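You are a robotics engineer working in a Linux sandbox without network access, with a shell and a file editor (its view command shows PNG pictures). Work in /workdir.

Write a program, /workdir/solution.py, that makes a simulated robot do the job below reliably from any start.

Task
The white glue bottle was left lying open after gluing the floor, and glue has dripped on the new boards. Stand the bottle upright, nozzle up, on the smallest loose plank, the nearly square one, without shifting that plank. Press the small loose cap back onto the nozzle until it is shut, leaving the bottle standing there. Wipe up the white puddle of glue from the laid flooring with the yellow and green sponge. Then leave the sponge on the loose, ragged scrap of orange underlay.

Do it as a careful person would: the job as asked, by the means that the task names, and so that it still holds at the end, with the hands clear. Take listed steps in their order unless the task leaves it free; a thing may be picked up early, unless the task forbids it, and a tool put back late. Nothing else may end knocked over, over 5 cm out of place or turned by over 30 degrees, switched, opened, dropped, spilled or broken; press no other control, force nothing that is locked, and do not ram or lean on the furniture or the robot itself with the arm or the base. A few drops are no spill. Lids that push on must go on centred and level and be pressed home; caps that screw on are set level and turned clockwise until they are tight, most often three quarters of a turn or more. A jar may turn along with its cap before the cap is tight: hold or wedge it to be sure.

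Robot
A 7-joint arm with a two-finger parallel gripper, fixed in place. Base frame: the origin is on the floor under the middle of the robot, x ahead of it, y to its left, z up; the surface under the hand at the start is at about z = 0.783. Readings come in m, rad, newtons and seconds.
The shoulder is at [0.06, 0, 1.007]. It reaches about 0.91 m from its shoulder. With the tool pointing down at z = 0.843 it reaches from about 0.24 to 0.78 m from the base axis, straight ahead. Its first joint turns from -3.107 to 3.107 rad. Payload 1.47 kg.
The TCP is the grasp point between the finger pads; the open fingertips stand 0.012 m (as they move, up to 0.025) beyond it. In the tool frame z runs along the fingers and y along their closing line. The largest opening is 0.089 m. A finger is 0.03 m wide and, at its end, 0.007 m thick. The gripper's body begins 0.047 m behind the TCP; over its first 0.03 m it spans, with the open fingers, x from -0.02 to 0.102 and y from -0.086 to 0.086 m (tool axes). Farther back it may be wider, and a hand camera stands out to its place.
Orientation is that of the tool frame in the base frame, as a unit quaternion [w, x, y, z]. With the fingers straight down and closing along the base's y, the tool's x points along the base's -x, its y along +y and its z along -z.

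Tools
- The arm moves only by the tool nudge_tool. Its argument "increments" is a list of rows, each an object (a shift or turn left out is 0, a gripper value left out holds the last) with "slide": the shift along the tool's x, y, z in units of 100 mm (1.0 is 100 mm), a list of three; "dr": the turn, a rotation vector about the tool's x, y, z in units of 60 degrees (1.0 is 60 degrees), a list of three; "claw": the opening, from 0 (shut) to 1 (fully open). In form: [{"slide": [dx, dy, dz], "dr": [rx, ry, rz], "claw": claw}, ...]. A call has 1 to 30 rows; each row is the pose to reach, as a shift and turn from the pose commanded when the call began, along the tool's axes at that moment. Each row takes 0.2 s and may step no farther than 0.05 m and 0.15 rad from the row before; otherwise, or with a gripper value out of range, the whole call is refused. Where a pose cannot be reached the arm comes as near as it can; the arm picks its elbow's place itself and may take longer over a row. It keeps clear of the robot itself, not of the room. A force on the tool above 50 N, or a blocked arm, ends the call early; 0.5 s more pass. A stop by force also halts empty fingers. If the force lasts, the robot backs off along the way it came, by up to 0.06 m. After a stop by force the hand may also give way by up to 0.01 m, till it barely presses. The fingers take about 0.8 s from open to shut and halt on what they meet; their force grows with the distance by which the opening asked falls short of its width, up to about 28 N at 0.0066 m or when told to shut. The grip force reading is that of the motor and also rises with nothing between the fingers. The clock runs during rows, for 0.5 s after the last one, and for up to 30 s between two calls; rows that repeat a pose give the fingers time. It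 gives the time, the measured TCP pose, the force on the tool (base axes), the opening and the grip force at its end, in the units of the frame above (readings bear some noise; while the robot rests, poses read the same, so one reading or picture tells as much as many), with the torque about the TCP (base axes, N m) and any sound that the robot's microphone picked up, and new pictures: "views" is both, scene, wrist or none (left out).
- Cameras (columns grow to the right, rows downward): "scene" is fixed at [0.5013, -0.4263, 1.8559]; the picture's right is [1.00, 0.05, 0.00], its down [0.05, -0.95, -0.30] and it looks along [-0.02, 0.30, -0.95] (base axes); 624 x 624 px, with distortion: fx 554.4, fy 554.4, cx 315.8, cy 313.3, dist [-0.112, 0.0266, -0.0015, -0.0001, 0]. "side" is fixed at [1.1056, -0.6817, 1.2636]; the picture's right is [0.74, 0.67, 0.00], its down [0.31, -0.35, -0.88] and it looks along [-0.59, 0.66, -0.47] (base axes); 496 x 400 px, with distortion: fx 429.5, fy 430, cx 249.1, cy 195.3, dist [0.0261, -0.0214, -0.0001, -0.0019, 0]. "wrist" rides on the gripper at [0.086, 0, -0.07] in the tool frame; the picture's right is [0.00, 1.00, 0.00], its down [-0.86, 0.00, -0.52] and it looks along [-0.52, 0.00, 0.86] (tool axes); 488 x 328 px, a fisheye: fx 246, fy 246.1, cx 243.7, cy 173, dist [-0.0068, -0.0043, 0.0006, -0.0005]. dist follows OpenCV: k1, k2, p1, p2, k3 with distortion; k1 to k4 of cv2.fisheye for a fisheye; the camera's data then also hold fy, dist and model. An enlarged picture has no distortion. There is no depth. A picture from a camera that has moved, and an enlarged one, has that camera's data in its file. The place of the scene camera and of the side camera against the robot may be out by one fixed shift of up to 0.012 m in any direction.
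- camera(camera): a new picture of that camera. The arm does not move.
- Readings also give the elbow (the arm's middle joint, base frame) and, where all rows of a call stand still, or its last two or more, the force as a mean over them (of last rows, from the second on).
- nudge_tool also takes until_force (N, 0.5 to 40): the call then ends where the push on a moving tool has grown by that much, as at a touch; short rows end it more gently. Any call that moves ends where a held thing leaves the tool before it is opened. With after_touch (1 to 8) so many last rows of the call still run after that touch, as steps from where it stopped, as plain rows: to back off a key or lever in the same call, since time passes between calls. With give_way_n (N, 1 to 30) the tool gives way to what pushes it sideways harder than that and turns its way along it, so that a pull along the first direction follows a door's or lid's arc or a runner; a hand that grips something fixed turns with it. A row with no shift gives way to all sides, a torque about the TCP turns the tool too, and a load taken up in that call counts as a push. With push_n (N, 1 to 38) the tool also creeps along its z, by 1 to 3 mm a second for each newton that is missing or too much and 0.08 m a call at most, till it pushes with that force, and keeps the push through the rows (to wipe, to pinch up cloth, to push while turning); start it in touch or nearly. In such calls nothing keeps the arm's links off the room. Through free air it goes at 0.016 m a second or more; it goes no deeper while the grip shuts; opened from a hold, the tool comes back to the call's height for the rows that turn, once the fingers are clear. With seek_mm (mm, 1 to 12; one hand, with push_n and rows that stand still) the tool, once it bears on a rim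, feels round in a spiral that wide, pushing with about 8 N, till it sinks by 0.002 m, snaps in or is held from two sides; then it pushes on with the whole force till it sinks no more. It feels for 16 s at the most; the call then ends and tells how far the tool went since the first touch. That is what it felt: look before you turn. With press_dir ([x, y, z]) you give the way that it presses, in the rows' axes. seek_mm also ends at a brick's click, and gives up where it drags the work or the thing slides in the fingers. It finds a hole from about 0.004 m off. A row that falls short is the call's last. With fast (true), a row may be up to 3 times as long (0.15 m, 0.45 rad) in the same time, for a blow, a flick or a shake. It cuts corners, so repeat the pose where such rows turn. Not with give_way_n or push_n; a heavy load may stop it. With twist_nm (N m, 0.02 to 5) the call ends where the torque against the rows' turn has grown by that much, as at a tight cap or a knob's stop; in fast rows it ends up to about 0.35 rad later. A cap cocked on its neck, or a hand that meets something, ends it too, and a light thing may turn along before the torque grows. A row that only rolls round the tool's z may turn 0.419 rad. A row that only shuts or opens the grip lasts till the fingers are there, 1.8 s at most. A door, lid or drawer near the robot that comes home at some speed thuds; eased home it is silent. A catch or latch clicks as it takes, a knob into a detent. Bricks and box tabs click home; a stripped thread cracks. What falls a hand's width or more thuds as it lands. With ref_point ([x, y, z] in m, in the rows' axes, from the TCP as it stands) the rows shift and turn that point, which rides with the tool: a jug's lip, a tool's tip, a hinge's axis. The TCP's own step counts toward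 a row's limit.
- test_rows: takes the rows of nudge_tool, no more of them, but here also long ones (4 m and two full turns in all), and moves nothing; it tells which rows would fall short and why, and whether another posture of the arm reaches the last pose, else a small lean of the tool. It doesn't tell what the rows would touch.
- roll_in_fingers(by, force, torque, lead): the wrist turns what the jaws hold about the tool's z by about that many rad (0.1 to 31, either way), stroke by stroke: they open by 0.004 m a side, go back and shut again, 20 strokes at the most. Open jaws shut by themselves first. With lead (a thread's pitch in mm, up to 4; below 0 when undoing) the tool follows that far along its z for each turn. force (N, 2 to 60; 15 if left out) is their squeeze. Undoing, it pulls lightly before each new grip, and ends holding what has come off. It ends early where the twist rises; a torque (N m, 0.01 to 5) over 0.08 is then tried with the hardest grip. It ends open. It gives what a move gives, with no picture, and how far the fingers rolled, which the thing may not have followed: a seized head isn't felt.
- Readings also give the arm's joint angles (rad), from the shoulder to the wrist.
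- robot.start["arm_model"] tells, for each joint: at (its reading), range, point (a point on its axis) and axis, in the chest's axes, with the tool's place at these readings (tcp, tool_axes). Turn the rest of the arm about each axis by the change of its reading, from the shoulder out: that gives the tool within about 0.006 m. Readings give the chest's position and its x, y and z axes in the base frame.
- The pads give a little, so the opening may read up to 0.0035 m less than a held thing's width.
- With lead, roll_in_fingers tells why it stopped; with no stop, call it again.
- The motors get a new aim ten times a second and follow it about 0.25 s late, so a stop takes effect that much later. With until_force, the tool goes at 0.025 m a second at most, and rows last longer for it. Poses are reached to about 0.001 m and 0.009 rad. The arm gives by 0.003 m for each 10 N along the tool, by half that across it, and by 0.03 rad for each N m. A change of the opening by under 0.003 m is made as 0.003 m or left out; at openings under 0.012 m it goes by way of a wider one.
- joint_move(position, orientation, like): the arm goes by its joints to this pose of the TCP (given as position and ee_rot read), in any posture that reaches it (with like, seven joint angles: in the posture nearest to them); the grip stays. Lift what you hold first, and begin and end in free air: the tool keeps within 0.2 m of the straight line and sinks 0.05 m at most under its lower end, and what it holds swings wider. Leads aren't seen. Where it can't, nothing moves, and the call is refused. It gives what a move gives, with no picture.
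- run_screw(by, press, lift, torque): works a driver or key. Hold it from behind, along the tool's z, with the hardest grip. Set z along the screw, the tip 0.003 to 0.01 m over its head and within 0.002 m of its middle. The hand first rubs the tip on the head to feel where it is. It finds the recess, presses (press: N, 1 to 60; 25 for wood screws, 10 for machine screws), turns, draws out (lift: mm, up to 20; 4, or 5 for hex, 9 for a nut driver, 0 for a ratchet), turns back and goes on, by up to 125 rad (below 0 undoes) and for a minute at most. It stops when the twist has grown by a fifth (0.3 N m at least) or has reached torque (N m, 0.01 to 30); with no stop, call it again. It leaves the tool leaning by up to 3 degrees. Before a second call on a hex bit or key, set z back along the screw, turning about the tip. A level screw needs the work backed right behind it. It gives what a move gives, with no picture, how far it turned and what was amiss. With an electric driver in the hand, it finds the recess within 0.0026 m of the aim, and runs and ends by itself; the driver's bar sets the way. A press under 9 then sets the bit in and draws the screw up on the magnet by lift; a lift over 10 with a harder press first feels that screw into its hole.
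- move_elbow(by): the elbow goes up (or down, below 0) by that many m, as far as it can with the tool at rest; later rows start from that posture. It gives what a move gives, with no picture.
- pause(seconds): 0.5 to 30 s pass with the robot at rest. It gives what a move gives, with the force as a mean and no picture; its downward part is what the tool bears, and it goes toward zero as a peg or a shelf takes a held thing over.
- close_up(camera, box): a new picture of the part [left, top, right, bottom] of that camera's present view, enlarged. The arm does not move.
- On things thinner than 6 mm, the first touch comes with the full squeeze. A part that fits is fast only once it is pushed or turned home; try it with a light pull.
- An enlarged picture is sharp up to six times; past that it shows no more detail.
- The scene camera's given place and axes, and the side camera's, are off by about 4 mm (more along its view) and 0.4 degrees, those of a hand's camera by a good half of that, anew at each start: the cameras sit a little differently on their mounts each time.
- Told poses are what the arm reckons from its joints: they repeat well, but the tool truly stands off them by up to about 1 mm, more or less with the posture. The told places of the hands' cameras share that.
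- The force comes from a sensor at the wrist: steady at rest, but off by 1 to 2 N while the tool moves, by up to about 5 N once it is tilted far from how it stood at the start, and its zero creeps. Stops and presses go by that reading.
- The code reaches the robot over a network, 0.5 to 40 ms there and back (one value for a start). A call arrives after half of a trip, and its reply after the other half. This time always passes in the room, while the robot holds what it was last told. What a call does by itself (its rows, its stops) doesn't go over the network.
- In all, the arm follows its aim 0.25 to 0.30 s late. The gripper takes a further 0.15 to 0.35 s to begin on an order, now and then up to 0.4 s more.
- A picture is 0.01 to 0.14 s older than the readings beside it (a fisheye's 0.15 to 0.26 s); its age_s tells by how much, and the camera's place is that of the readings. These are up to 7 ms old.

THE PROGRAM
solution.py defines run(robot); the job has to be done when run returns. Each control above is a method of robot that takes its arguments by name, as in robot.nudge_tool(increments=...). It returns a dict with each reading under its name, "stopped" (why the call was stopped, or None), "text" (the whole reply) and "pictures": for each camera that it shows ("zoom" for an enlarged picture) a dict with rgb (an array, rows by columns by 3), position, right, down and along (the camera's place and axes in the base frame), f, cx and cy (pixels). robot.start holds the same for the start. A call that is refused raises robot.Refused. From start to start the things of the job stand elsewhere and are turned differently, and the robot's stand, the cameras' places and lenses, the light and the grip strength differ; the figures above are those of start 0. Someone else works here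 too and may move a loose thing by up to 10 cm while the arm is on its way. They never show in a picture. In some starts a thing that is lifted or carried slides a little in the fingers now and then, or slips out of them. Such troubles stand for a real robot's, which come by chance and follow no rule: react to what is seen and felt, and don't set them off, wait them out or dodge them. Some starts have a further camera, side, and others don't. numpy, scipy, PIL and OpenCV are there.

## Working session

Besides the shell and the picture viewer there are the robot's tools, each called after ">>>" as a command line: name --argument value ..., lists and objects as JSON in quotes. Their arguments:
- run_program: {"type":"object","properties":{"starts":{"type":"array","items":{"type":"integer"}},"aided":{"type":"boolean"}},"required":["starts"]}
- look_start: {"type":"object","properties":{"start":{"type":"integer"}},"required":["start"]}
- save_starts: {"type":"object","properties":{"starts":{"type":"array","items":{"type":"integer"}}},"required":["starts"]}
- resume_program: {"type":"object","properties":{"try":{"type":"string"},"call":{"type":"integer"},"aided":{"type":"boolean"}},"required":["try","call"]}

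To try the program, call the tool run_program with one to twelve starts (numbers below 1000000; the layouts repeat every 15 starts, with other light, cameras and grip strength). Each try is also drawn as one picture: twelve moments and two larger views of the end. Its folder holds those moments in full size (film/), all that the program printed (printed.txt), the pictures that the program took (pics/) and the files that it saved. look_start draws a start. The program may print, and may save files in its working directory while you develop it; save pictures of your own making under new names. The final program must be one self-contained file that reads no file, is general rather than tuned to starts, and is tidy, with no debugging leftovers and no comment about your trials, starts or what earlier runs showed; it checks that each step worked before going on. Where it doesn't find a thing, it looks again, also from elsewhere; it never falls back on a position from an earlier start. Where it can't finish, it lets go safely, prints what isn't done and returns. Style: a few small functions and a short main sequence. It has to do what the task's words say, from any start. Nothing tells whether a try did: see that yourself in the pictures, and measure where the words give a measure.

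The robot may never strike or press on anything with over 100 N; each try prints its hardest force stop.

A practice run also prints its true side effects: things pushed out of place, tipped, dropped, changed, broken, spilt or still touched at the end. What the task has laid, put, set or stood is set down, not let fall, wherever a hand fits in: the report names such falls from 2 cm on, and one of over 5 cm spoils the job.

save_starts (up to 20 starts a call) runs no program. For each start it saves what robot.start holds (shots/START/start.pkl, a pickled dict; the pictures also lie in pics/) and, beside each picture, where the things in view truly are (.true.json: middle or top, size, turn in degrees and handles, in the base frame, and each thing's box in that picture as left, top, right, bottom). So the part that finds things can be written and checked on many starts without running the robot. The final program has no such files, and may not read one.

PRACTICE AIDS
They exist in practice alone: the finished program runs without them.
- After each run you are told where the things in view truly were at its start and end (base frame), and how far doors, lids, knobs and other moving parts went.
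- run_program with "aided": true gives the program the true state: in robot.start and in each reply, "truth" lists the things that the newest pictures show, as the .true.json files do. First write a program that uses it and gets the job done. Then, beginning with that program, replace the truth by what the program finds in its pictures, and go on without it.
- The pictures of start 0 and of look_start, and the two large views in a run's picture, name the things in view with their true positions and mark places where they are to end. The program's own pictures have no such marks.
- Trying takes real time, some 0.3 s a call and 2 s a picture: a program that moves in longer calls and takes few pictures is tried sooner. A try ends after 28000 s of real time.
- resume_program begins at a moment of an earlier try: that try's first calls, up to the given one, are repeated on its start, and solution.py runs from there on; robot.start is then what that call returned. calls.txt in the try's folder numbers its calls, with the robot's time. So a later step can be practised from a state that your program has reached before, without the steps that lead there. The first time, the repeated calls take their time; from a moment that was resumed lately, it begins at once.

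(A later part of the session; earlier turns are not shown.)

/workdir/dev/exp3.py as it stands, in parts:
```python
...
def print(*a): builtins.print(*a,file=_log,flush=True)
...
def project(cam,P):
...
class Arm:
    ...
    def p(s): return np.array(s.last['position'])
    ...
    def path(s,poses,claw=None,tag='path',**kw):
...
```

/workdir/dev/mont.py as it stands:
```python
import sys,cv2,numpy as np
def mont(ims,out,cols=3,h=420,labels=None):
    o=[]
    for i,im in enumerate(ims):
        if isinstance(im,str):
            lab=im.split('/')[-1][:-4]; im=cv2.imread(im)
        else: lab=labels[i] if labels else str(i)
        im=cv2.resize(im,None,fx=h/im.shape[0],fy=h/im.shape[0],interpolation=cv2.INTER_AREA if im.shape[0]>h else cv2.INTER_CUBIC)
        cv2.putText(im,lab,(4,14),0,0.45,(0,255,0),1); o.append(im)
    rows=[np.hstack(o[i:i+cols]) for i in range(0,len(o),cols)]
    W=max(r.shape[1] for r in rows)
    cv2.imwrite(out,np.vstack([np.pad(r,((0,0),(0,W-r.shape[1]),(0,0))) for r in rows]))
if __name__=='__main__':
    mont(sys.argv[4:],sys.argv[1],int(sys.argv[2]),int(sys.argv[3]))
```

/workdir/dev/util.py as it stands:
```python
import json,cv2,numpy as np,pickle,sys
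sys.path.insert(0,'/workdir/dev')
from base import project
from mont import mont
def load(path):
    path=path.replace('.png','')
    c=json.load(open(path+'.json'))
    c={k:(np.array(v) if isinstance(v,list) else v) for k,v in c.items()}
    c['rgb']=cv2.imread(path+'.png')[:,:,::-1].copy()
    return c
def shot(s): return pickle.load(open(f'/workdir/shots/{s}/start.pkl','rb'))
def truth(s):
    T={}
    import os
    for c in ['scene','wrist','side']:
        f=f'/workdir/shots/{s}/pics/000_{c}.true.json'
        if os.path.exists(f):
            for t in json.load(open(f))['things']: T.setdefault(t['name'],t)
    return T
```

>>> run_program --starts '[2,3,4,5,6,7,8,10]' --aided true

```text
start 2: the program ran to its end; ended at 81 s after 64 calls; force stops 0; side effects: sponge was laid on the spill, not wiped over it; picture: runs/007_start2/film.png
truly, at the start (base frame, m): floor glue bottle middle [0.75, 0.128, 0.813], turned -73.0 degrees; short plank middle [0.378, 0.087, 0.79], turned 0.0 degrees; sponge middle [0.403, -0.135, 0.814]; underlay scrap middle [0.706, -0.488, 0.799], turned -46.0 degrees; nozzle cap middle [0.58, -0.05, 0.796], turned -90.0 degrees
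truly, at the end (base frame, m): floor glue bottle middle [0.379, 0.085, 0.917], turned 30.0 degrees; short plank middle [0.378, 0.088, 0.79], turned 0.0 degrees; sponge middle [0.627, -0.433, 0.816]; underlay scrap middle [0.709, -0.489, 0.799], turned -47.0 degrees

start 3: the program ran to its end; ended at 35 s after 25 calls; force stops 0; side effects: sponge was laid on the spill, not wiped over it; picture: runs/007_start3/film.png
truly, at the start (base frame, m): floor glue bottle middle [0.7, 0.128, 0.813], turned -73.0 degrees; short plank middle [0.328, 0.087, 0.79], turned 0.0 degrees; sponge middle [0.347, -0.067, 0.814]; underlay scrap middle [0.559, -0.489, 0.799], turned -107.0 degrees; nozzle cap middle [0.53, -0.05, 0.796], turned -90.0 degrees; full plank middle [0.655, 0.342, 0.82], turned -82.0 degrees; full plank middle [0.651, 0.333, 0.805], turned -83.0 degrees
truly, at the end (base frame, m): floor glue bottle middle [0.471, 0.13, 0.815], turned -22.0 degrees; short plank middle [0.327, 0.088, 0.79], turned 0.0 degrees; sponge middle [0.347, -0.067, 0.814]; underlay scrap middle [0.559, -0.489, 0.799], turned -107.0 degrees; nozzle cap middle [0.53, -0.05, 0.796], turned -90.0 degrees; full plank middle [0.647, 0.324, 0.79], turned -84.0 degrees; full plank middle [0.651, 0.333, 0.805], turned -83.0 degrees; full plank middle [0.655, 0.342, 0.82], turned -82.0 degrees

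start 4: the program ran to its end; ended at 83 s after 64 calls; force stops 0; side effects: sponge was laid on the spill, not wiped over it; picture: runs/007_start4/film.png
truly, at the start (base frame, m): floor glue bottle middle [0.75, 0.178, 0.813], turned -73.0 degrees; short plank middle [0.378, 0.137, 0.79], turned 0.0 degrees; sponge middle [0.332, -0.01, 0.814]; underlay scrap middle [0.704, -0.385, 0.799], turned -25.0 degrees; nozzle cap middle [0.58, 0.0, 0.796], turned -90.0 degrees
truly, at the end (base frame, m): floor glue bottle middle [0.378, 0.135, 0.917], turned 37.0 degrees; short plank middle [0.378, 0.138, 0.79], turned 0.0 degrees; sponge middle [0.673, -0.367, 0.817]; underlay scrap middle [0.704, -0.385, 0.799], turned -25.0 degrees

start 5: the program ran to its end; ended at 83 s after 64 calls; force stops 0; side effects: sponge was laid on the spill, not wiped over it; picture: runs/007_start5/film.png
truly, at the start (base frame, m): floor glue bottle middle [0.7, 0.278, 0.813], turned -73.0 degrees; short plank middle [0.328, 0.237, 0.79], turned 0.0 degrees; sponge middle [0.274, 0.077, 0.814]; underlay scrap middle [0.641, -0.357, 0.799], turned -130.0 degrees; full plank middle [0.655, 0.492, 0.82], turned -82.0 degrees; full plank middle [0.651, 0.483, 0.805], turned -83.0 degrees; full plank middle [0.647, 0.474, 0.79], turned -84.0 degrees; nozzle cap middle [0.53, 0.1, 0.796], turned -90.0 degrees
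truly, at the end (base frame, m): floor glue bottle middle [0.328, 0.238, 0.917], turned -135.0 degrees; short plank middle [0.328, 0.237, 0.79], turned 0.0 degrees; sponge middle [0.642, -0.355, 0.817]; underlay scrap middle [0.641, -0.357, 0.799], turned -130.0 degrees

start 6: the program ran to its end; ended at 83 s after 64 calls; force stops 0; side effects: sponge was laid on the spill, not wiped over it; picture: runs/007_start6/film.png
truly, at the start (base frame, m): floor glue bottle middle [0.75, 0.328, 0.813], turned -73.0 degrees; short plank middle [0.378, 0.287, 0.79], turned 0.0 degrees; sponge middle [0.314, 0.132, 0.814]; underlay scrap middle [0.768, -0.265, 0.799], turned -32.0 degrees
truly, at the end (base frame, m): floor glue bottle middle [0.378, 0.285, 0.917], turned -135.0 degrees; short plank middle [0.378, 0.287, 0.79], turned 0.0 degrees; sponge middle [0.73, -0.244, 0.817]; underlay scrap middle [0.769, -0.265, 0.799], turned -32.0 degrees; cut plank middle [1.01, 0.078, 0.8], turned -102.0 degrees

start 7: the program ran to its end; ended at 80 s after 64 calls; force stops 0; side effects: sponge was laid on the spill, not wiped over it; picture: runs/007_start7/film.png
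truly, at the start (base frame, m): floor glue bottle middle [0.8, 0.128, 0.813], turned -73.0 degrees; short plank middle [0.428, 0.087, 0.79], turned 0.0 degrees; sponge middle [0.478, -0.145, 0.814]; underlay scrap middle [0.707, -0.456, 0.799], turned -3.0 degrees; nozzle cap middle [0.63, -0.05, 0.796], turned -90.0 degrees
truly, at the end (base frame, m): floor glue bottle middle [0.428, 0.086, 0.917], turned 28.0 degrees; short plank middle [0.428, 0.087, 0.79], turned 0.0 degrees; sponge middle [0.646, -0.412, 0.817]; underlay scrap middle [0.707, -0.456, 0.799], turned -3.0 degrees

start 8: the program ran to its end; ended at 79 s after 64 calls; force stops 0; side effects: sponge was laid on the spill, not wiped over it; picture: runs/007_start8/film.png
truly, at the start (base frame, m): floor glue bottle middle [0.75, 0.078, 0.813], turned -73.0 degrees; short plank middle [0.378, 0.037, 0.79], turned 0.0 degrees; sponge middle [0.434, -0.093, 0.814]; underlay scrap middle [0.701, -0.502, 0.799], turned 69.0 degrees; nozzle cap middle [0.58, -0.1, 0.796], turned -90.0 degrees
truly, at the end (base frame, m): floor glue bottle middle [0.379, 0.036, 0.917], turned 21.0 degrees; short plank middle [0.378, 0.037, 0.79], turned 0.0 degrees; sponge middle [0.615, -0.449, 0.815]; underlay scrap middle [0.701, -0.502, 0.799], turned 70.0 degrees

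start 10: the program ran to its end; ended at 79 s after 64 calls; force stops 0; side effects: sponge was laid on the spill, not wiped over it; picture: runs/007_start10/film.png
truly, at the start (base frame, m): floor glue bottle middle [0.7, 0.128, 0.813], turned -73.0 degrees; short plank middle [0.328, 0.087, 0.79], turned 0.0 degrees; sponge middle [0.251, -0.057, 0.814]; underlay scrap middle [0.621, -0.417, 0.799], turned 175.0 degrees; nozzle cap middle [0.53, -0.05, 0.796], turned -90.0 degrees
truly, at the end (base frame, m): floor glue bottle middle [0.328, 0.085, 0.917], turned 32.0 degrees; short plank middle [0.328, 0.087, 0.79], turned 0.0 degrees; sponge middle [0.62, -0.418, 0.817]; underlay scrap middle [0.621, -0.417, 0.799], turned 175.0 degrees
```

```bash
cd /workdir; for R in $(ls -d runs/007*); do echo "== $R"; grep -n -B2 '!!' $R/log.txt | cut -c1-170;  grep -c snap $R/log.txt; done
```

```text
== runs/007_start10
1
== runs/007_start2
1
== runs/007_start3
30-   inhand floor glue bottle [-0.007  -0.0143  0.1227] 89 [0.471, 0.13, 0.815]
31-path 30.3 [0.4502, 0.0949, 0.9318] F [-0.2, -0.1, 0.2] M [0.04, -0.01, -0.01] op 0.004 1.9 stopped in row 5: the held thing left the tool; the commanded pose is now th
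32:!!LOST clock: 30.3 | position: [0.4502, 0.0949, 0.9318] | ee_rot: [0.099, -0.636, 0.761, 0.083] | wrist_force: [-0.2, -0.1, 0.2] | moment: [0.04, -0.01, -0.01] | openi
0
== runs/007_start4
1
== runs/007_start5
1
== runs/007_start6
1
== runs/007_start7
1
== runs/007_start8
1
```

```bash
cd /workdir; for R in $(ls -d runs/007*); do echo "== $R $(grep -m1 '^grip' $R/log.txt | grep -o 'op.*') $(grep -m4 '^path' $R/log.txt | tail -1 | grep -o 'F.*M')"; grep 'inhand floor' $R/log.txt | sed 's/.*bottle \[\(.*\)\] \([0-9]*\) .*/\1 \2/' | awk '{printf "(%.0f %.0f %.0f|%d) ",$1*1000,$2*1000,$3*1000,$4}'; echo;  grep 'inhand nozzle' $R/log.txt | sed 's/.*cap \[\(.*\)\] \([0-9]*\) .*/\1 \2/' | awk '{printf "(%.1f %.1f %.1f|%d) ",$1*1000,$2*1000,$3*1000,$4}'; echo; done; sed -n 22,36p runs/007_start3/log.txt | cut -c1-200
```

```text
== runs/007_start10 op 0.0595 27.8 None {} F [-0.5, 0.5, -4.3] M
(35 0 0|90) (35 0 0|90) (35 0 0|90) (34 0 0|90) (34 0 0|90) (2 -0 -2|90) (1 -0 -2|90) (2 -0 -2|68) (1 -0 -2|45) (1 -0 -2|22) (1 0 -2|0) (2 0 -2|0) (1 0 -1|0) 
(0.0 0.0 21.4|1) (-0.1 -0.1 21.2|0) (-0.1 -0.2 21.9|1) (0.5 0.1 22.1|0) (-0.1 0.7 21.5|1) (0.5 0.0 21.0|0) (-0.5 0.1 22.0|0) 
== runs/007_start2 op 0.0597 21.8 None {} F [-0.1, 0.2, -4.9] M
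(34 0 1|90) (34 -0 0|91) (34 -0 1|90) (34 -1 1|90) (34 1 1|90) (-0 0 -2|90) (0 0 -2|90) (0 -0 -2|68) (1 0 -2|45) (0 -0 -3|23) (0 -0 -2|0) (0 0 -1|0) (0 -0 -2|0) 
(0.3 -0.0 20.1|1) (-0.1 -0.2 20.7|1) (1.5 0.4 23.0|4) (1.0 0.0 25.1|2) (1.1 -0.3 25.7|2) (0.7 -0.0 23.9|1) (-0.7 0.5 26.0|0) 
== runs/007_start3 op 0.0595 27.7 None {} F [-0.2, 0.0, -4.5] M
(34 -0 1|90) (33 0 2|91) (34 0 1|90) (34 0 1|90) (33 -0 1|90) (1 0 -1|90) (0 -0 -2|90) (0 -0 -2|68) (-7 -14 123|89) (-7 -14 123|89) (-7 -14 123|89) 

== runs/007_start4 op 0.0597 26.9 None {} F [-0.2, 0.0, -4.4] M
(34 1 2|90) (34 1 3|90) (34 0 2|90) (34 -0 2|90) (34 0 2|90) (0 -0 -2|90) (0 -0 -2|91) (0 -0 -2|68) (1 -0 -2|45) (0 -0 -1|23) (0 0 -1|1) (1 -0 -2|1) (1 1 -2|0) 
(0.2 0.2 21.1|0) (-0.0 0.1 21.4|0) (0.0 0.5 22.0|0) (0.0 0.1 21.9|0) (-0.4 0.2 21.4|1) (0.5 0.4 21.1|1) (-0.9 -0.4 22.2|0) 
== runs/007_start5 op 0.0596 28.2 None {} F [0.3, 0.0, -4.7] M
(34 -0 1|90) (35 -0 2|91) (35 -1 1|90) (35 -0 1|90) (34 -0 1|90) (1 -0 -2|90) (1 -0 -2|90) (1 0 -2|67) (1 0 -2|45) (0 0 -2|23) (0 -0 -1|1) (1 1 -2|1) (1 1 -1|0) 
(-0.0 -0.4 20.9|0) (-0.0 -0.1 21.5|1) (-0.4 0.2 20.6|1) (-0.3 -0.2 20.7|1) (0.1 0.4 21.2|1) (0.1 -0.6 20.6|0) (-0.4 -0.2 21.6|0) 
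== runs/007_start6 op 0.0595 27.7 None {} F [-0.1, 0.1, -4.5] M
(34 -2 4|90) (34 -2 4|90) (34 -1 4|90) (34 -1 4|90) (34 -1 4|90) (2 1 -1|90) (2 1 -2|90) (1 1 -3|68) (1 1 -2|45) (5 -0 1|21) (4 -0 0|1) (4 -0 1|1) (4 -1 3|0) 
(0.2 -1.4 21.5|1) (-1.1 -0.6 21.5|1) (-0.8 -1.6 21.6|1) (-0.7 -1.3 22.1|1) (-0.4 -0.7 22.0|1) (-1.4 -0.6 21.4|1) (-0.2 0.4 22.5|0) 
== runs/007_start7 op 0.0595 23.1 None {} F [0.2, 0.1, -4.8] M
(33 0 1|90) (34 -0 0|90) (34 0 1|90) (34 -0 1|90) (34 -0 1|90) (0 0 -1|90) (0 1 -1|90) (0 0 -2|68) (0 0 -2|45) (0 0 -1|23) (0 -0 -1|0) (0 -0 -2|0) (0 -0 -1|0) 
(-0.1 -0.2 21.1|1) (-0.2 0.1 21.0|1) (0.2 0.1 20.7|1) (0.2 -0.3 21.6|0) (0.1 -0.3 21.2|1) (0.6 0.2 20.7|1) (-0.5 0.3 21.4|0) 
== runs/007_start8 op 0.0595 20.5 None {} F [-0.2, -0.2, -4.2] M
(34 -0 2|90) (34 -1 1|90) (34 0 2|90) (34 0 2|90) (34 0 2|90) (1 0 -2|90) (1 0 -2|90) (2 0 -2|67) (1 -0 -2|45) (1 -0 -2|22) (2 0 -2|0) (1 -0 -2|0) (1 -1 -1|0) 
(0.0 0.1 20.6|1) (0.2 -0.0 20.1|1) (-0.2 0.1 20.6|0) (0.2 0.4 20.2|1) (0.3 0.1 20.8|0) (0.3 0.2 20.1|1) (-0.7 1.1 21.0|0) 
path 23.2 [0.5338, 0.1007, 0.812] F [0.0, 0.2, -0.2] M [-0.08, 0.01, 0.0] op 0.0888 0.1 None {}
   inhand floor glue bottle [ 0.0013  0.     -0.0013] 90 [0.533, 0.1, 0.813]
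grip 25.1 [0.5334, 0.1006, 0.8113] F [-0.1, 0.4, -0.2] M [-0.35, 0.15, -0.02] op 0.0595 27.6 None {}
   inhand floor glue bottle [ 0.0002 -0.0003 -0.0016] 90 [0.533, 0.1, 0.863]
path 26.7 [0.5325, 0.0998, 0.8614] F [-0.6, -0.1, -5.2] M [0.04, -0.09, 0.02] op 0.0595 27.9 None {}
{'name': 'short plank', 'centre': [0.328, 0.087, 0.79], 'size': [0.155, 0.117, 0.015], 'yaw': 0.0, 'tilt': 0, 'foot_top_z': [0.783, 0.798]}
   inhand floor glue bottle [ 0.0005 -0.0004 -0.0016] 68 [0.482, 0.096, 0.912]
path 28.7 [0.4818, 0.0966, 0.9104] F [-0.4, -0.3, -5.2] M [0.15, -0.07, 0.0] op 0.0595 27.5 None {}
   inhand floor glue bottle [-0.007  -0.0143  0.1227] 89 [0.471, 0.13, 0.815]
path 30.3 [0.4502, 0.0949, 0.9318] F [-0.2, -0.1, 0.2] M [0.04, -0.01, -0.01] op 0.004 1.9 stopped in row 5: the held thing left the tool; the commanded pose is now the measured one {}
!!LOST clock: 30.3 | position: [0.4502, 0.0949, 0.9318] | ee_rot: [0.099, -0.636, 0.761, 0.083] | wrist_force: [-0.2, -0.1, 0.2] | moment: [0.04, -0.01, -0.01] | opening: 0.004 | grasp_force: 1.9 | jo
   inhand floor glue bottle [-0.007  -0.0142  0.1228] 89 [0.471, 0.13, 0.815]
grip 32.1 [0.4504, 0.095, 0.932] F [-0.1, 0.0, 0.1] M [0.04, -0.01, -0.01] op 0.0888 0.0 None {}
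   inhand floor glue bottle [-0.007  -0.0142  0.1228] 89 [0.471, 0.13, 0.815]
wait 34.6 [0.4504, 0.095, 0.932] F [0.0, -0.2, 0.1] M [0.06, 0.0, 0.0] op 0.0888 0.1 None {}
```

>>> run_program --starts '[11,12,13,14,15,16,17,18,19,20,21,22]' --aided true

```text
start 11: the program ran to its end; ended at 82 s after 64 calls; force stops 0; side effects: sponge was laid on the spill, not wiped over it; picture: runs/008_start11/film.png
truly, at the start (base frame, m): floor glue bottle middle [0.7, 0.078, 0.813], turned -73.0 degrees; short plank middle [0.328, 0.037, 0.79], turned 0.0 degrees; sponge middle [0.337, -0.115, 0.814]; underlay scrap middle [0.57, -0.579, 0.799], turned -101.0 degrees
truly, at the end (base frame, m): floor glue bottle middle [0.329, 0.036, 0.917], turned 22.0 degrees; short plank middle [0.328, 0.037, 0.79], turned 0.0 degrees; sponge middle [0.533, -0.536, 0.817]; underlay scrap middle [0.572, -0.581, 0.799], turned -100.0 degrees

start 12: the program ran to its end; ended at 81 s after 64 calls; force stops 0; side effects: sponge was laid on the spill, not wiped over it; picture: runs/008_start12/film.png
truly, at the start (base frame, m): floor glue bottle middle [0.75, 0.078, 0.813], turned -73.0 degrees; short plank middle [0.378, 0.037, 0.79], turned 0.0 degrees; sponge middle [0.335, -0.092, 0.814]; underlay scrap middle [0.607, -0.456, 0.799], turned -6.0 degrees; nozzle cap middle [0.58, -0.1, 0.796], turned -90.0 degrees
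truly, at the end (base frame, m): floor glue bottle middle [0.38, 0.036, 0.917], turned 21.0 degrees; short plank middle [0.378, 0.037, 0.79], turned 0.0 degrees; sponge middle [0.607, -0.456, 0.817]; underlay scrap middle [0.607, -0.456, 0.799], turned -6.0 degrees

start 13: the program ran to its end; ended at 80 s after 64 calls; force stops 0; side effects: sponge was laid on the spill, not wiped over it; picture: runs/008_start13/film.png
truly, at the start (base frame, m): floor glue bottle middle [0.75, 0.078, 0.813], turned -73.0 degrees; short plank middle [0.378, 0.037, 0.79], turned 0.0 degrees; sponge middle [0.38, -0.146, 0.814]; underlay scrap middle [0.663, -0.438, 0.799], turned 173.0 degrees; full plank middle [0.705, 0.292, 0.82], turned -82.0 degrees; full plank middle [0.701, 0.283, 0.805], turned -83.0 degrees
truly, at the end (base frame, m): floor glue bottle middle [0.379, 0.036, 0.917], turned 21.0 degrees; short plank middle [0.378, 0.037, 0.79], turned 0.0 degrees; sponge middle [0.632, -0.426, 0.817]; underlay scrap middle [0.664, -0.438, 0.799], turned 173.0 degrees

start 14: the program ran to its end; ended at 35 s after 24 calls; force stops 0; side effects: sponge was laid on the spill, not wiped over it; picture: runs/008_start14/film.png
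truly, at the start (base frame, m): floor glue bottle middle [0.8, 0.078, 0.813], turned -73.0 degrees; short plank middle [0.428, 0.037, 0.79], turned 0.0 degrees; sponge middle [0.342, -0.304, 0.814]; underlay scrap middle [0.667, -0.448, 0.799], turned 9.0 degrees; nozzle cap middle [0.63, -0.1, 0.796], turned -90.0 degrees
truly, at the end (base frame, m): floor glue bottle middle [0.604, 0.062, 0.813], turned -23.0 degrees; short plank middle [0.428, 0.037, 0.79], turned 0.0 degrees; sponge middle [0.342, -0.304, 0.814]; underlay scrap middle [0.667, -0.448, 0.799], turned 9.0 degrees; nozzle cap middle [0.63, -0.1, 0.796], turned -90.0 degrees; full plank middle [0.747, 0.274, 0.79], turned -84.0 degrees; full plank middle [0.751, 0.283, 0.805], turned -83.0 degrees; full plank middle [0.755, 0.292, 0.82], turned -82.0 degrees

start 15: the program ran to its end; ended at 80 s after 64 calls; force stops 0; side effects: sponge was laid on the spill, not wiped over it; picture: runs/008_start15/film.png
truly, at the start (base frame, m): floor glue bottle middle [0.7, 0.178, 0.813], turned -73.0 degrees; short plank middle [0.328, 0.137, 0.79], turned 0.0 degrees; sponge middle [0.258, -0.026, 0.814]; underlay scrap middle [0.646, -0.337, 0.799], turned -2.0 degrees; nozzle cap middle [0.53, 0.0, 0.796], turned -90.0 degrees
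truly, at the end (base frame, m): floor glue bottle middle [0.329, 0.134, 0.917], turned 41.0 degrees; short plank middle [0.328, 0.137, 0.79], turned 0.0 degrees; sponge middle [0.644, -0.337, 0.817]; underlay scrap middle [0.645, -0.337, 0.799], turned -2.0 degrees; cut plank middle [0.96, -0.072, 0.8], turned -102.0 degrees

start 16: the program ran to its end; ended at 55 s after 41 calls; force stops 0; side effects: glue bottle/cap tipped; sponge was laid on the spill, not wiped over it; picture: runs/008_start16/film.png
truly, at the start (base frame, m): floor glue bottle middle [0.75, 0.178, 0.813], turned -73.0 degrees; short plank middle [0.378, 0.137, 0.79], turned 0.0 degrees; sponge middle [0.383, -0.022, 0.814]; underlay scrap middle [0.606, -0.461, 0.799], turned 61.0 degrees; nozzle cap middle [0.58, 0.0, 0.796], turned -90.0 degrees
truly, at the end (base frame, m): floor glue bottle middle [0.379, 0.136, 0.917], turned 37.0 degrees; short plank middle [0.378, 0.137, 0.79], turned 0.0 degrees; sponge middle [0.383, -0.022, 0.814]; underlay scrap middle [0.606, -0.461, 0.799], turned 61.0 degrees; nozzle cap middle [0.574, 0.017, 0.79], turned 170.0 degrees; full plank middle [0.697, 0.374, 0.79], turned -83.0 degrees; full plank middle [0.701, 0.383, 0.805], turned -83.0 degrees; claw hammer middle [1.059, 0.062, 0.797], turned 155.0 degrees; full plank middle [0.705, 0.392, 0.82], turned -82.0 degrees; cut plank middle [1.01, -0.072, 0.8], turned -102.0 degrees

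start 17: the program ran to its end; ended at 82 s after 64 calls; force stops 0; side effects: sponge was laid on the spill, not wiped over it; picture: runs/008_start17/film.png
truly, at the start (base frame, m): floor glue bottle middle [0.75, 0.128, 0.813], turned -73.0 degrees; short plank middle [0.378, 0.087, 0.79], turned 0.0 degrees; sponge middle [0.403, -0.135, 0.814]; underlay scrap middle [0.706, -0.488, 0.799], turned -46.0 degrees; nozzle cap middle [0.58, -0.05, 0.796], turned -90.0 degrees
truly, at the end (base frame, m): floor glue bottle middle [0.376, 0.09, 0.917], turned 29.0 degrees; short plank middle [0.378, 0.087, 0.79], turned 0.0 degrees; sponge middle [0.627, -0.432, 0.816]; underlay scrap middle [0.707, -0.489, 0.799], turned -46.0 degrees

start 18: the program ran to its end; ended at 77 s after 64 calls; force stops 0; side effects: sponge was laid on the spill, not wiped over it; picture: runs/008_start18/film.png
truly, at the start (base frame, m): floor glue bottle middle [0.7, 0.128, 0.813], turned -73.0 degrees; short plank middle [0.328, 0.087, 0.79], turned 0.0 degrees; sponge middle [0.347, -0.067, 0.814]; underlay scrap middle [0.559, -0.489, 0.799], turned -107.0 degrees; nozzle cap middle [0.53, -0.05, 0.796], turned -90.0 degrees; full plank middle [0.655, 0.342, 0.82], turned -82.0 degrees; full plank middle [0.651, 0.333, 0.805], turned -83.0 degrees; full plank middle [0.647, 0.324, 0.79], turned -84.0 degrees
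truly, at the end (base frame, m): floor glue bottle middle [0.33, 0.086, 0.917], turned 32.0 degrees; short plank middle [0.328, 0.087, 0.79], turned 0.0 degrees; sponge middle [0.558, -0.49, 0.817]; underlay scrap middle [0.559, -0.489, 0.799], turned -107.0 degrees

start 19: the program ran to its end; ended at 81 s after 64 calls; force stops 0; side effects: sponge was laid on the spill, not wiped over it; picture: runs/008_start19/film.png
truly, at the start (base frame, m): floor glue bottle middle [0.75, 0.178, 0.813], turned -73.0 degrees; short plank middle [0.378, 0.137, 0.79], turned 0.0 degrees; sponge middle [0.332, -0.01, 0.814]; underlay scrap middle [0.704, -0.385, 0.799], turned -25.0 degrees; nozzle cap middle [0.58, 0.0, 0.796], turned -90.0 degrees
truly, at the end (base frame, m): floor glue bottle middle [0.379, 0.138, 0.917], turned 37.0 degrees; short plank middle [0.378, 0.137, 0.79], turned 0.0 degrees; sponge middle [0.672, -0.366, 0.817]; underlay scrap middle [0.704, -0.385, 0.799], turned -25.0 degrees

start 20: the program ran to its end; ended at 82 s after 64 calls; force stops 0; side effects: sponge was laid on the spill, not wiped over it; picture: runs/008_start20/film.png
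truly, at the start (base frame, m): floor glue bottle middle [0.7, 0.278, 0.813], turned -73.0 degrees; short plank middle [0.328, 0.237, 0.79], turned 0.0 degrees; sponge middle [0.274, 0.077, 0.814]; underlay scrap middle [0.641, -0.357, 0.799], turned -130.0 degrees; nozzle cap middle [0.53, 0.1, 0.796], turned -90.0 degrees
truly, at the end (base frame, m): floor glue bottle middle [0.325, 0.239, 0.917], turned -136.0 degrees; short plank middle [0.328, 0.237, 0.79], turned 0.0 degrees; sponge middle [0.64, -0.356, 0.817]; underlay scrap middle [0.64, -0.357, 0.799], turned -129.0 degrees

start 21: the program ran to its end; ended at 33 s after 22 calls; force stops 0; side effects: sponge was laid on the spill, not wiped over it; picture: runs/008_start21/film.png
truly, at the start (base frame, m): floor glue bottle middle [0.75, 0.328, 0.813], turned -73.0 degrees; short plank middle [0.378, 0.287, 0.79], turned 0.0 degrees; sponge middle [0.314, 0.132, 0.814]; underlay scrap middle [0.768, -0.265, 0.799], turned -32.0 degrees; nozzle cap middle [0.58, 0.15, 0.796], turned -90.0 degrees
truly, at the end (base frame, m): floor glue bottle middle [0.593, 0.245, 0.813], turned -113.0 degrees; short plank middle [0.378, 0.287, 0.79], turned 0.0 degrees; sponge middle [0.314, 0.132, 0.814]; underlay scrap middle [0.768, -0.265, 0.799], turned -32.0 degrees; nozzle cap middle [0.58, 0.15, 0.796], turned -90.0 degrees; full plank middle [0.697, 0.524, 0.79], turned -84.0 degrees; full plank middle [0.701, 0.533, 0.805], turned -83.0 degrees; full plank middle [0.705, 0.542, 0.82], turned -82.0 degrees; claw hammer middle [1.059, 0.212, 0.797], turned 155.0 degrees

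start 22: the program ran to its end; ended at 79 s after 64 calls; force stops 0; side effects: sponge was laid on the spill, not wiped over it; picture: runs/008_start22/film.png
truly, at the start (base frame, m): floor glue bottle middle [0.8, 0.128, 0.813], turned -73.0 degrees; short plank middle [0.428, 0.087, 0.79], turned 0.0 degrees; sponge middle [0.478, -0.145, 0.814]; underlay scrap middle [0.707, -0.456, 0.799], turned -3.0 degrees; nozzle cap middle [0.63, -0.05, 0.796], turned -90.0 degrees
truly, at the end (base frame, m): floor glue bottle middle [0.428, 0.085, 0.917], turned 27.0 degrees; short plank middle [0.428, 0.088, 0.79], turned 0.0 degrees; sponge middle [0.646, -0.411, 0.817]; underlay scrap middle [0.707, -0.456, 0.799], turned -3.0 degrees
```

```bash
cd /workdir; for R in $(ls -d runs/008*); do echo "== $R snaps $(grep -c snap $R/log.txt)"; grep -n -B1 '!!' $R/log.txt | cut -c1-150;  done
```

```text
== runs/008_start11 snaps 1
== runs/008_start12 snaps 1
== runs/008_start13 snaps 1
== runs/008_start14 snaps 0
29-path 30.6 [0.5819, 0.047, 0.9115] F [-0.6, 0.2, -0.2] M [-0.02, -0.09, 0.01] op 0.0405 2.3 stopped in row 7: the held thing left the tool; the comm
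30:!!LOST clock: 30.6 | position: [0.5819, 0.047, 0.9115] | ee_rot: [0.004, -0.56, 0.829, 0.002] | wrist_force: [-0.6, 0.2, -0.2] | moment: [-0.02, -0
== runs/008_start15 snaps 1
== runs/008_start16 snaps 0
52-path 51.1 [0.5798, 0.0003, 0.8657] F [0.3, -0.3, -0.2] M [0.05, 0.05, -0.02] op 0.0 22.9 stopped in row 5: the held thing left the tool; the comman
53:!!LOST clock: 51.1 | position: [0.5798, 0.0003, 0.8657] | ee_rot: [0.0, 1.0, 0.0, 0.001] | wrist_force: [0.3, -0.3, -0.2] | moment: [0.05, 0.05, -0
== runs/008_start17 snaps 1
== runs/008_start18 snaps 1
== runs/008_start19 snaps 1
== runs/008_start20 snaps 1
== runs/008_start21 snaps 0
26-path 28.5 [0.5984, 0.259, 0.8719] F [0.3, 0.6, 6.1] M [0.04, -0.09, -0.02] op 0.0159 2.7 stopped in row 5: the held thing left the tool; the comman
27:!!LOST clock: 28.5 | position: [0.5984, 0.259, 0.8719] | ee_rot: [-0.179, 0.195, 0.963, 0.042] | wrist_force: [0.3, 0.6, 6.1] | moment: [0.04, -0.0
== runs/008_start22 snaps 1
```

>>> save_starts --starts '[15,16,17,18,19,20,21,22,23,24,25,26,27,28,29,30,31,32,33,34]'

```text
shots/15: start.pkl, pics/000_scene.true.json, pics/000_wrist.true.json, pics/000_side.true.json
shots/16: start.pkl, pics/000_scene.true.json, pics/000_wrist.true.json, pics/000_side.true.json
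shots/17: start.pkl, pics/000_scene.true.json, pics/000_wrist.true.json, pics/000_side.true.json
shots/18: start.pkl, pics/000_scene.true.json, pics/000_wrist.true.json, pics/000_side.true.json
shots/19: start.pkl, pics/000_scene.true.json, pics/000_wrist.true.json, pics/000_side.true.json
shots/20: start.pkl, pics/000_scene.true.json, pics/000_wrist.true.json, pics/000_side.true.json
shots/21: start.pkl, pics/000_scene.true.json, pics/000_wrist.true.json, pics/000_side.true.json
shots/22: start.pkl, pics/000_scene.true.json, pics/000_wrist.true.json, pics/000_side.true.json
shots/23: start.pkl, pics/000_scene.true.json, pics/000_wrist.true.json, pics/000_side.true.json
shots/24: start.pkl, pics/000_scene.true.json, pics/000_wrist.true.json, pics/000_side.true.json
shots/25: start.pkl, pics/000_scene.true.json, pics/000_wrist.true.json, pics/000_side.true.json
shots/26: start.pkl, pics/000_scene.true.json, pics/000_wrist.true.json, pics/000_side.true.json
shots/27: start.pkl, pics/000_scene.true.json, pics/000_wrist.true.json, pics/000_side.true.json
shots/28: start.pkl, pics/000_scene.true.json, pics/000_wrist.true.json, pics/000_side.true.json
shots/29: start.pkl, pics/000_scene.true.json, pics/000_wrist.true.json, pics/000_side.true.json
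shots/30: start.pkl, pics/000_scene.true.json, pics/000_wrist.true.json, pics/000_side.true.json
shots/31: start.pkl, pics/000_scene.true.json, pics/000_wrist.true.json, pics/000_side.true.json
shots/32: start.pkl, pics/000_scene.true.json, pics/000_wrist.true.json, pics/000_side.true.json
shots/33: start.pkl, pics/000_scene.true.json, pics/000_wrist.true.json, pics/000_side.true.json
shots/34: start.pkl, pics/000_scene.true.json, pics/000_wrist.true.json, pics/000_side.true.json
```

>>> save_starts --starts '[35,36,37,38,39,40,41,42,43,44,45,46,47,48,49,50,51,52,53,54]'

```text
shots/35: start.pkl, pics/000_scene.true.json, pics/000_wrist.true.json, pics/000_side.true.json
shots/36: start.pkl, pics/000_scene.true.json, pics/000_wrist.true.json, pics/000_side.true.json
shots/37: start.pkl, pics/000_scene.true.json, pics/000_wrist.true.json, pics/000_side.true.json
shots/38: start.pkl, pics/000_scene.true.json, pics/000_wrist.true.json, pics/000_side.true.json
shots/39: start.pkl, pics/000_scene.true.json, pics/000_wrist.true.json, pics/000_side.true.json
shots/40: start.pkl, pics/000_scene.true.json, pics/000_wrist.true.json, pics/000_side.true.json
shots/41: start.pkl, pics/000_scene.true.json, pics/000_wrist.true.json, pics/000_side.true.json
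shots/42: start.pkl, pics/000_scene.true.json, pics/000_wrist.true.json, pics/000_side.true.json
shots/43: start.pkl, pics/000_scene.true.json, pics/000_wrist.true.json, pics/000_side.true.json
shots/44: start.pkl, pics/000_scene.true.json, pics/000_wrist.true.json, pics/000_side.true.json
shots/45: start.pkl, pics/000_scene.true.json, pics/000_wrist.true.json, pics/000_side.true.json
shots/46: start.pkl, pics/000_scene.true.json, pics/000_wrist.true.json, pics/000_side.true.json
shots/47: start.pkl, pics/000_scene.true.json, pics/000_wrist.true.json, pics/000_side.true.json
shots/48: start.pkl, pics/000_scene.true.json, pics/000_wrist.true.json, pics/000_side.true.json
shots/49: start.pkl, pics/000_scene.true.json, pics/000_wrist.true.json, pics/000_side.true.json
shots/50: start.pkl, pics/000_scene.true.json, pics/000_wrist.true.json, pics/000_side.true.json
shots/51: start.pkl, pics/000_scene.true.json, pics/000_wrist.true.json, pics/000_side.true.json
shots/52: start.pkl, pics/000_scene.true.json, pics/000_wrist.true.json, pics/000_side.true.json
shots/53: start.pkl, pics/000_scene.true.json, pics/000_wrist.true.json, pics/000_side.true.json
shots/54: start.pkl, pics/000_scene.true.json, pics/000_wrist.true.json, pics/000_side.true.json
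```

```bash
cd /workdir
cat > /tmp/t.py <<'EOF'
import sys; sys.path.insert(0,'/workdir/dev')
from util import *
np.set_printoptions(precision=2,suppress=True,linewidth=170)
ims=[]
for s in range(55):
    d=shot(s); c=d['pictures']['scene']; T=truth(s); p=np.array(T['short plank']['centre'])
    X,Y=np.meshgrid(np.arange(-0.17,0.6,0.004),np.arange(0.25,-0.7,-0.004))
    uv=project(c,np.dstack([X+p[0],Y+p[1],X*0+0.8])).astype(np.float32)
    ims.append(cv2.remap(c['rgb'][:,:,::-1].copy(),uv[...,0],uv[...,1],cv2.INTER_LINEAR))
    def col(cam,P):
        u,v=project(cam,P).round().astype(int); 
        return cam['rgb'][v-1:v+2,u-1:u+2].reshape(-1,3).mean(0).round().astype(int) if 2<u<cam['rgb'].shape[1]-2 and 2<v<cam['rgb'].shape[0]-2 else None
    if s%5==0: print(s,list(d['pictures']),d['chest position'][2],'f',c['f'],d['pictures']['wrist']['f'],d['pictures']['wrist']['rgb'].shape,'orange',col(c,p+[0.17,0.0,-0.007]),'plank',col(c,p),'bottle',col(c,np.array(T['floor glue bottle']['centre'])+[-0.06,-0.02,0.02]),'scrap',col(c,T['underlay scrap']['centre']),'sponge',col(c,np.array(T['sponge']['centre'])+[0,0,0.016]))
print([s for s in range(55) if 'side' not in shot(s)['pictures']])
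mont(ims[15:],'/tmp/a.png',10,190,[str(i) for i in range(15,55)])
EOF
python3 /tmp/t.py
```

```text
0 ['scene', 'wrist', 'side'] 1.007 f 554.4 246.0 (328, 488, 3) orange [254 161 124] plank [168 109  67] bottle [201 185 161] scrap [254 150 112] sponge [50 83 53]
5 ['scene', 'wrist', 'side'] 1.007 f 493.0 246.0 (328, 488, 3) orange [245 154 115] plank [166 108  64] bottle [207 196 176] scrap [241 143 111] sponge [51 87 58]
10 ['scene', 'wrist', 'side'] 1.0068 f 552.9 246.0 (328, 488, 3) orange [255 152 101] plank [178 110  61] bottle [220 195 160] scrap [250 136  93] sponge [56 92 56]
15 ['scene', 'wrist', 'side'] 1.0069 f 684.6 246.0 (328, 488, 3) orange [254 149 105] plank [174 119  72] bottle [234 232 218] scrap [244 144 112] sponge [54 98 68]
20 ['scene', 'wrist', 'side'] 1.0071 f 456.3 246.0 (328, 488, 3) orange [250 165 129] plank [178 119  73] bottle [221 210 185] scrap [247 148 114] sponge [54 98 63]
25 ['scene', 'wrist', 'side'] 1.007 f 507.1 246.0 (328, 488, 3) orange [255 165 128] plank [172 116  72] bottle [237 234 216] scrap [253 154 120] sponge [56 98 66]
30 ['scene', 'wrist', 'side'] 1.0071 f 612.4 246.0 (328, 488, 3) orange [255 177 141] plank [176 124  81] bottle [228 223 195] scrap [253 155 117] sponge [54 97 63]
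35 ['scene', 'wrist', 'side'] 1.0069 f 454.9 246.0 (328, 488, 3) orange [246 165 134] plank [185 125  76] bottle [233 227 214] scrap [243 146 114] sponge [60 99 69]
40 ['scene', 'wrist', 'side'] 1.0069 f 547.3 246.0 (328, 488, 3) orange [242 165 134] plank [161 110  72] bottle [187 175 154] scrap [239 141 107] sponge [42 74 49]
45 ['scene', 'wrist', 'side'] 1.0069 f 498.8 246.0 (328, 488, 3) orange [255 149 103] plank [173 105  59] bottle [212 189 156] scrap [253 144 106] sponge [54 88 53]
50 ['scene', 'wrist', 'side'] 1.0069 f 631.4 246.0 (328, 488, 3) orange [253 188 159] plank [206 141  89] bottle [233 219 193] scrap [252 152 116] sponge [ 66 108  72]
[]
```

View /tmp/a.png

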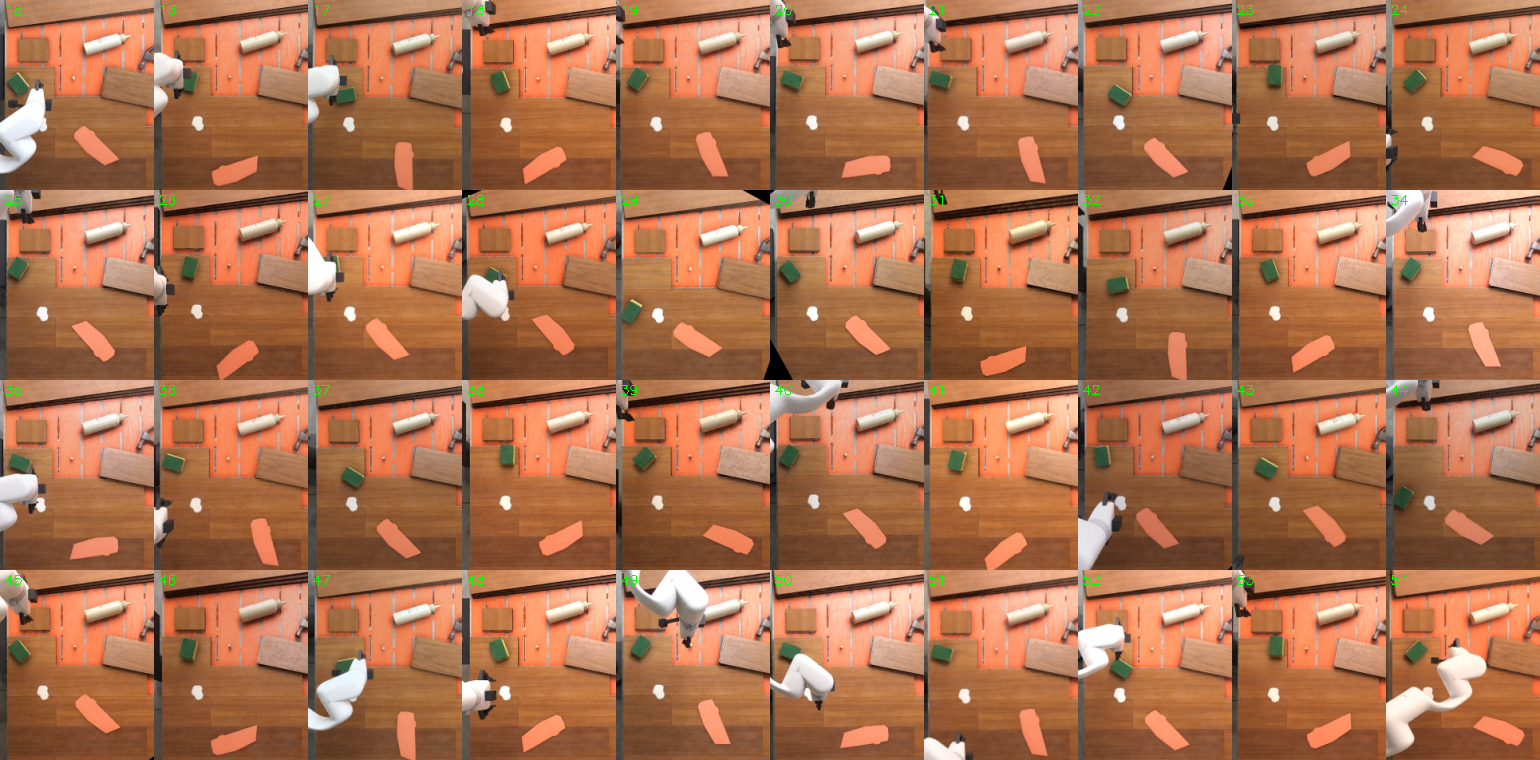

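```bash
cd /workdir; cat > dev/vis.py <<'EOF'
import cv2
import numpy as np
from scipy import ndimage

UP = np.array([0.0, 0.0, 1.0])

# Outlines of the round things: (distance along the axis, radius), from the foot up.
BOTTLE = np.array([(0, 0), (0, .028), (.003, .0305), (.168, .0305), (.175, .0275), (.186, .018),
                   (.1865, .0198), (.2055, .0198), (.206, .011), (.209, .0085), (.213, .0066),
                   (.238, .0028), (.238, 0)])
CAP = np.array([(0, 0), (0, .0085), (.003, .0085), (.0036, .0072), (.025, .0062), (.027, .004), (.027, 0)])


def unit(v):
    return v / np.linalg.norm(v, axis=-1, keepdims=True)


def heading(angle):
    return np.stack([np.cos(angle), np.sin(angle), np.zeros_like(angle)], -1)


def project(pic, points):
    """Pixels (column, row) of base-frame points; far outside for those behind the camera."""
    d = np.asarray(points, float) - pic["position"]
    x, y, z = d @ pic["right"], d @ pic["down"], d @ pic["along"]
    k = pic.get("dist")
    if pic.get("model") == "fisheye":
        r = np.hypot(x, y) + 1e-12
        t = np.arctan2(r, z)
        scale = t * np.polyval([*k[::-1], 1], t * t) / r
        a, b, seen = x * scale, y * scale, t < 1.0
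    else:
        a, b = x / np.maximum(z, 1e-6), y / np.maximum(z, 1e-6)
        r2 = a * a + b * b
        seen = r2 < 1.5
        if k is not None:
            g = np.polyval([k[4], k[1], k[0], 1], r2)
            a, b = (a * g + 2 * k[2] * a * b + k[3] * (r2 + 2 * a * a),
                    b * g + 2 * k[3] * a * b + k[2] * (r2 + 2 * b * b))
    pixels = np.stack([pic["cx"] + pic["f"] * a, pic["cy"] + pic.get("fy", pic["f"]) * b], -1)
    return np.where(seen[..., None], pixels, -1e4)


def sample(image, pixels, border=cv2.BORDER_CONSTANT):
    return cv2.remap(image, pixels.astype(np.float32), None, cv2.INTER_LINEAR, borderMode=border)


def contour(shape, eye, foot, axis):
    """Points, cross directions and weights of the edges that a round thing shows, for many poses."""
    foot, axis = foot[:, None], axis[:, None]
    high = np.sum((eye - foot) * axis, -1)
    aside = eye - foot - high[..., None] * axis
    far = np.linalg.norm(aside, axis=-1)
    e0 = aside / far[..., None]
    e1 = np.cross(axis, e0)
    steps = np.diff(shape, axis=0)
    slopes = np.arctan2(-steps[:, 1], steps[:, 0])
    lengths = np.hypot(*steps.T)
    pitch = lengths.sum() / 45

    def place(s, r, phi):
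        out = np.cos(phi)[..., None] * e0 + np.sin(phi)[..., None] * e1
        return foot + s[:, None] * axis + r[:, None] * out, out

    along = np.arange(pitch / 2, lengths.sum(), pitch).repeat(2)
    ends = np.r_[0, np.cumsum(lengths)]
    s, r = np.interp(along, ends, shape[:, 0]), np.interp(along, ends, shape[:, 1])
    slope = slopes[np.searchsorted(ends, along) - 1]
    grazing = (r - np.tan(slope) * (high - s)) / far
    sides, out = place(s, r, np.arccos(grazing.clip(-1, 1)) * np.resize([1, -1], len(s)))
    side_normals = np.cos(slope)[:, None] * out + np.sin(slope)[:, None] * axis

    corners = [i for i in range(1, len(shape) - 1) if slopes[i] - slopes[i - 1] > 0.5]
    counts = [max(8, int(2 * np.pi * shape[i, 1] / pitch)) for i in corners]
    ring = np.repeat(corners, counts)
    phi = np.concatenate([(np.arange(n) + 0.5) * 2 * np.pi / n for n in counts])
    rings, out = place(*shape[ring].T, phi)
    sight = eye - rings
    ring_normals = unit(np.cross(np.cross(axis, out), sight))
    faces = sum(np.cos(a) * np.sum(out * sight, -1) + np.sin(a) * np.sum(axis * sight, -1) > 0
                for a in (slopes[ring - 1], slopes[ring]))
    return (np.hstack([sides, rings]), np.hstack([side_normals, ring_normals]),
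            np.hstack([abs(grazing) < 1, np.array([0, 1, 0.5])[faces]]))


def edge_strength(pic, image, points, normals, gap):
    """From 0 to 1: how much the colour changes across each point."""
    one, other = (sample(image, project(pic, points + side * gap * normals), cv2.BORDER_REPLICATE)
                  for side in (1, -1))
    change = np.linalg.norm(one - other, axis=-1)
    pixels = project(pic, points)
    inside = np.all((pixels > 0) & (pixels < image.shape[1::-1]), -1)
    return np.where(inside, change / (change + 25), 0.25)


def fit(pic, edges, guess, spread, gaps, tries=160):
    """The parameters near `guess` whose edges(parameters) best match the picture, and their score."""
    rng = np.random.default_rng(0)
    best, cov = np.array(guess, float), np.diag(np.square(spread))
    pixel = np.linalg.norm(edges(best[None])[0].mean((0, 1)) - pic["position"]) / pic["f"]
    for stage, gap in enumerate(gaps):
        gap = max(gap, 1.2 * pixel)
        image = cv2.GaussianBlur(pic["rgb"].astype(np.float32), (0, 0), 0.6 * gap / pixel)
        for step in range(6):
            trial = rng.multivariate_normal(best, cov, tries * (3 if stage + step == 0 else 1))
            trial[0] = best
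            points, normals, weights = edges(trial)
            scores = np.sum(edge_strength(pic, image, points, normals, gap) * weights, 1) / weights.sum(1)
            elite = trial[np.argsort(-scores)[:14]]
            best = elite[0]
            cov = 0.3 * cov + 0.7 * (elite - best).T @ (elite - best) / len(elite)
        cov = cov + np.diag(np.square(spread)) * (0.35 * gap / spread[0]) ** 2
    return best, scores.max()
EOF
cat >> dev/util.py <<'EOF'
def overlay(pic,pts,w,scale=1):
    import vis
    im=cv2.resize(pic['rgb'][:,:,::-1].copy(),None,fx=scale,fy=scale,interpolation=cv2.INTER_CUBIC)
    for (u,v),k in zip(vis.project(pic,pts),w):
        if k>0 and abs(u)<3000: cv2.circle(im,(int(((u+.5)*scale-.5)*16),int(((v+.5)*scale-.5)*16)),20,(255,0,0) if k==1 else (0,160,0),-1,cv2.LINE_AA,4)
    return im
EOF
cat > /tmp/t.py <<'EOF'
import sys; sys.path.insert(0,'/workdir/dev')
from util import *
import vis,time
from vis import *
np.set_printoptions(precision=4,suppress=True,linewidth=170)
P='/workdir/runs/003_start0/pics/'
ims=[]
for n,shape,g in [('076_zoom',BOTTLE[4:],[0.323,0.146,0.798]),('051_zoom',BOTTLE[4:],[0.323,0.146,0.798]),('050_zoom',BOTTLE[4:],[0.322,0.146,0.798]),('033_zoom',CAP,[0.53,0,0.783]),('037_zoom',CAP,[0.53,0,0.783]),('044_zoom',CAP,[0.531,0.001,0.831])]:
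    pic=load(P+n); t=time.time()
    E=lambda q: contour(shape,pic['position'],q,np.tile(UP,(len(q),1)))
    big=pic['position'][2]>1.2
    q,sc=fit(pic,E,g,[0.006 if big else 0.003]*3,[0.003,0.001,0.0003] if big else [0.0015,0.0005,0.00015])
    print(n,q,q-g,sc,time.time()-t)
    p,_,w=E(q[None]); im=overlay(pic,p[0],w[0],2 if big else 1)
    if big:
        u,v=(vis.project(pic,q+0.215*UP)*2).astype(int); im=im[max(0,v-170):v+130,u-150:u+150]
    ims.append(im)
mont(ims,'/tmp/a.png',3,488)
EOF
python3 /tmp/t.py
```

```text
076_zoom [0.3293 0.1371 0.8067] [ 0.0063 -0.0089  0.0087] 0.5473029586123075 0.4121134281158447
051_zoom [0.2949 0.1724 0.7963] [-0.0281  0.0264 -0.0017] 0.6452247130176041 0.4595177173614502
050_zoom [0.3144 0.1457 0.7884] [-0.0076 -0.0003 -0.0096] 0.37225937485022265 0.4373898506164551
033_zoom [ 0.5258 -0.0003  0.7775] [-0.0042 -0.0003 -0.0055] 0.5519675454916843 0.5046045780181885
037_zoom [ 0.5254 -0.0002  0.7779] [-0.0046 -0.0002 -0.0051] 0.49574786241511615 0.5392978191375732
044_zoom [0.5264 0.0004 0.8261] [-0.0046 -0.0006 -0.0049] 0.5782110581457028 0.5221333503723145
```

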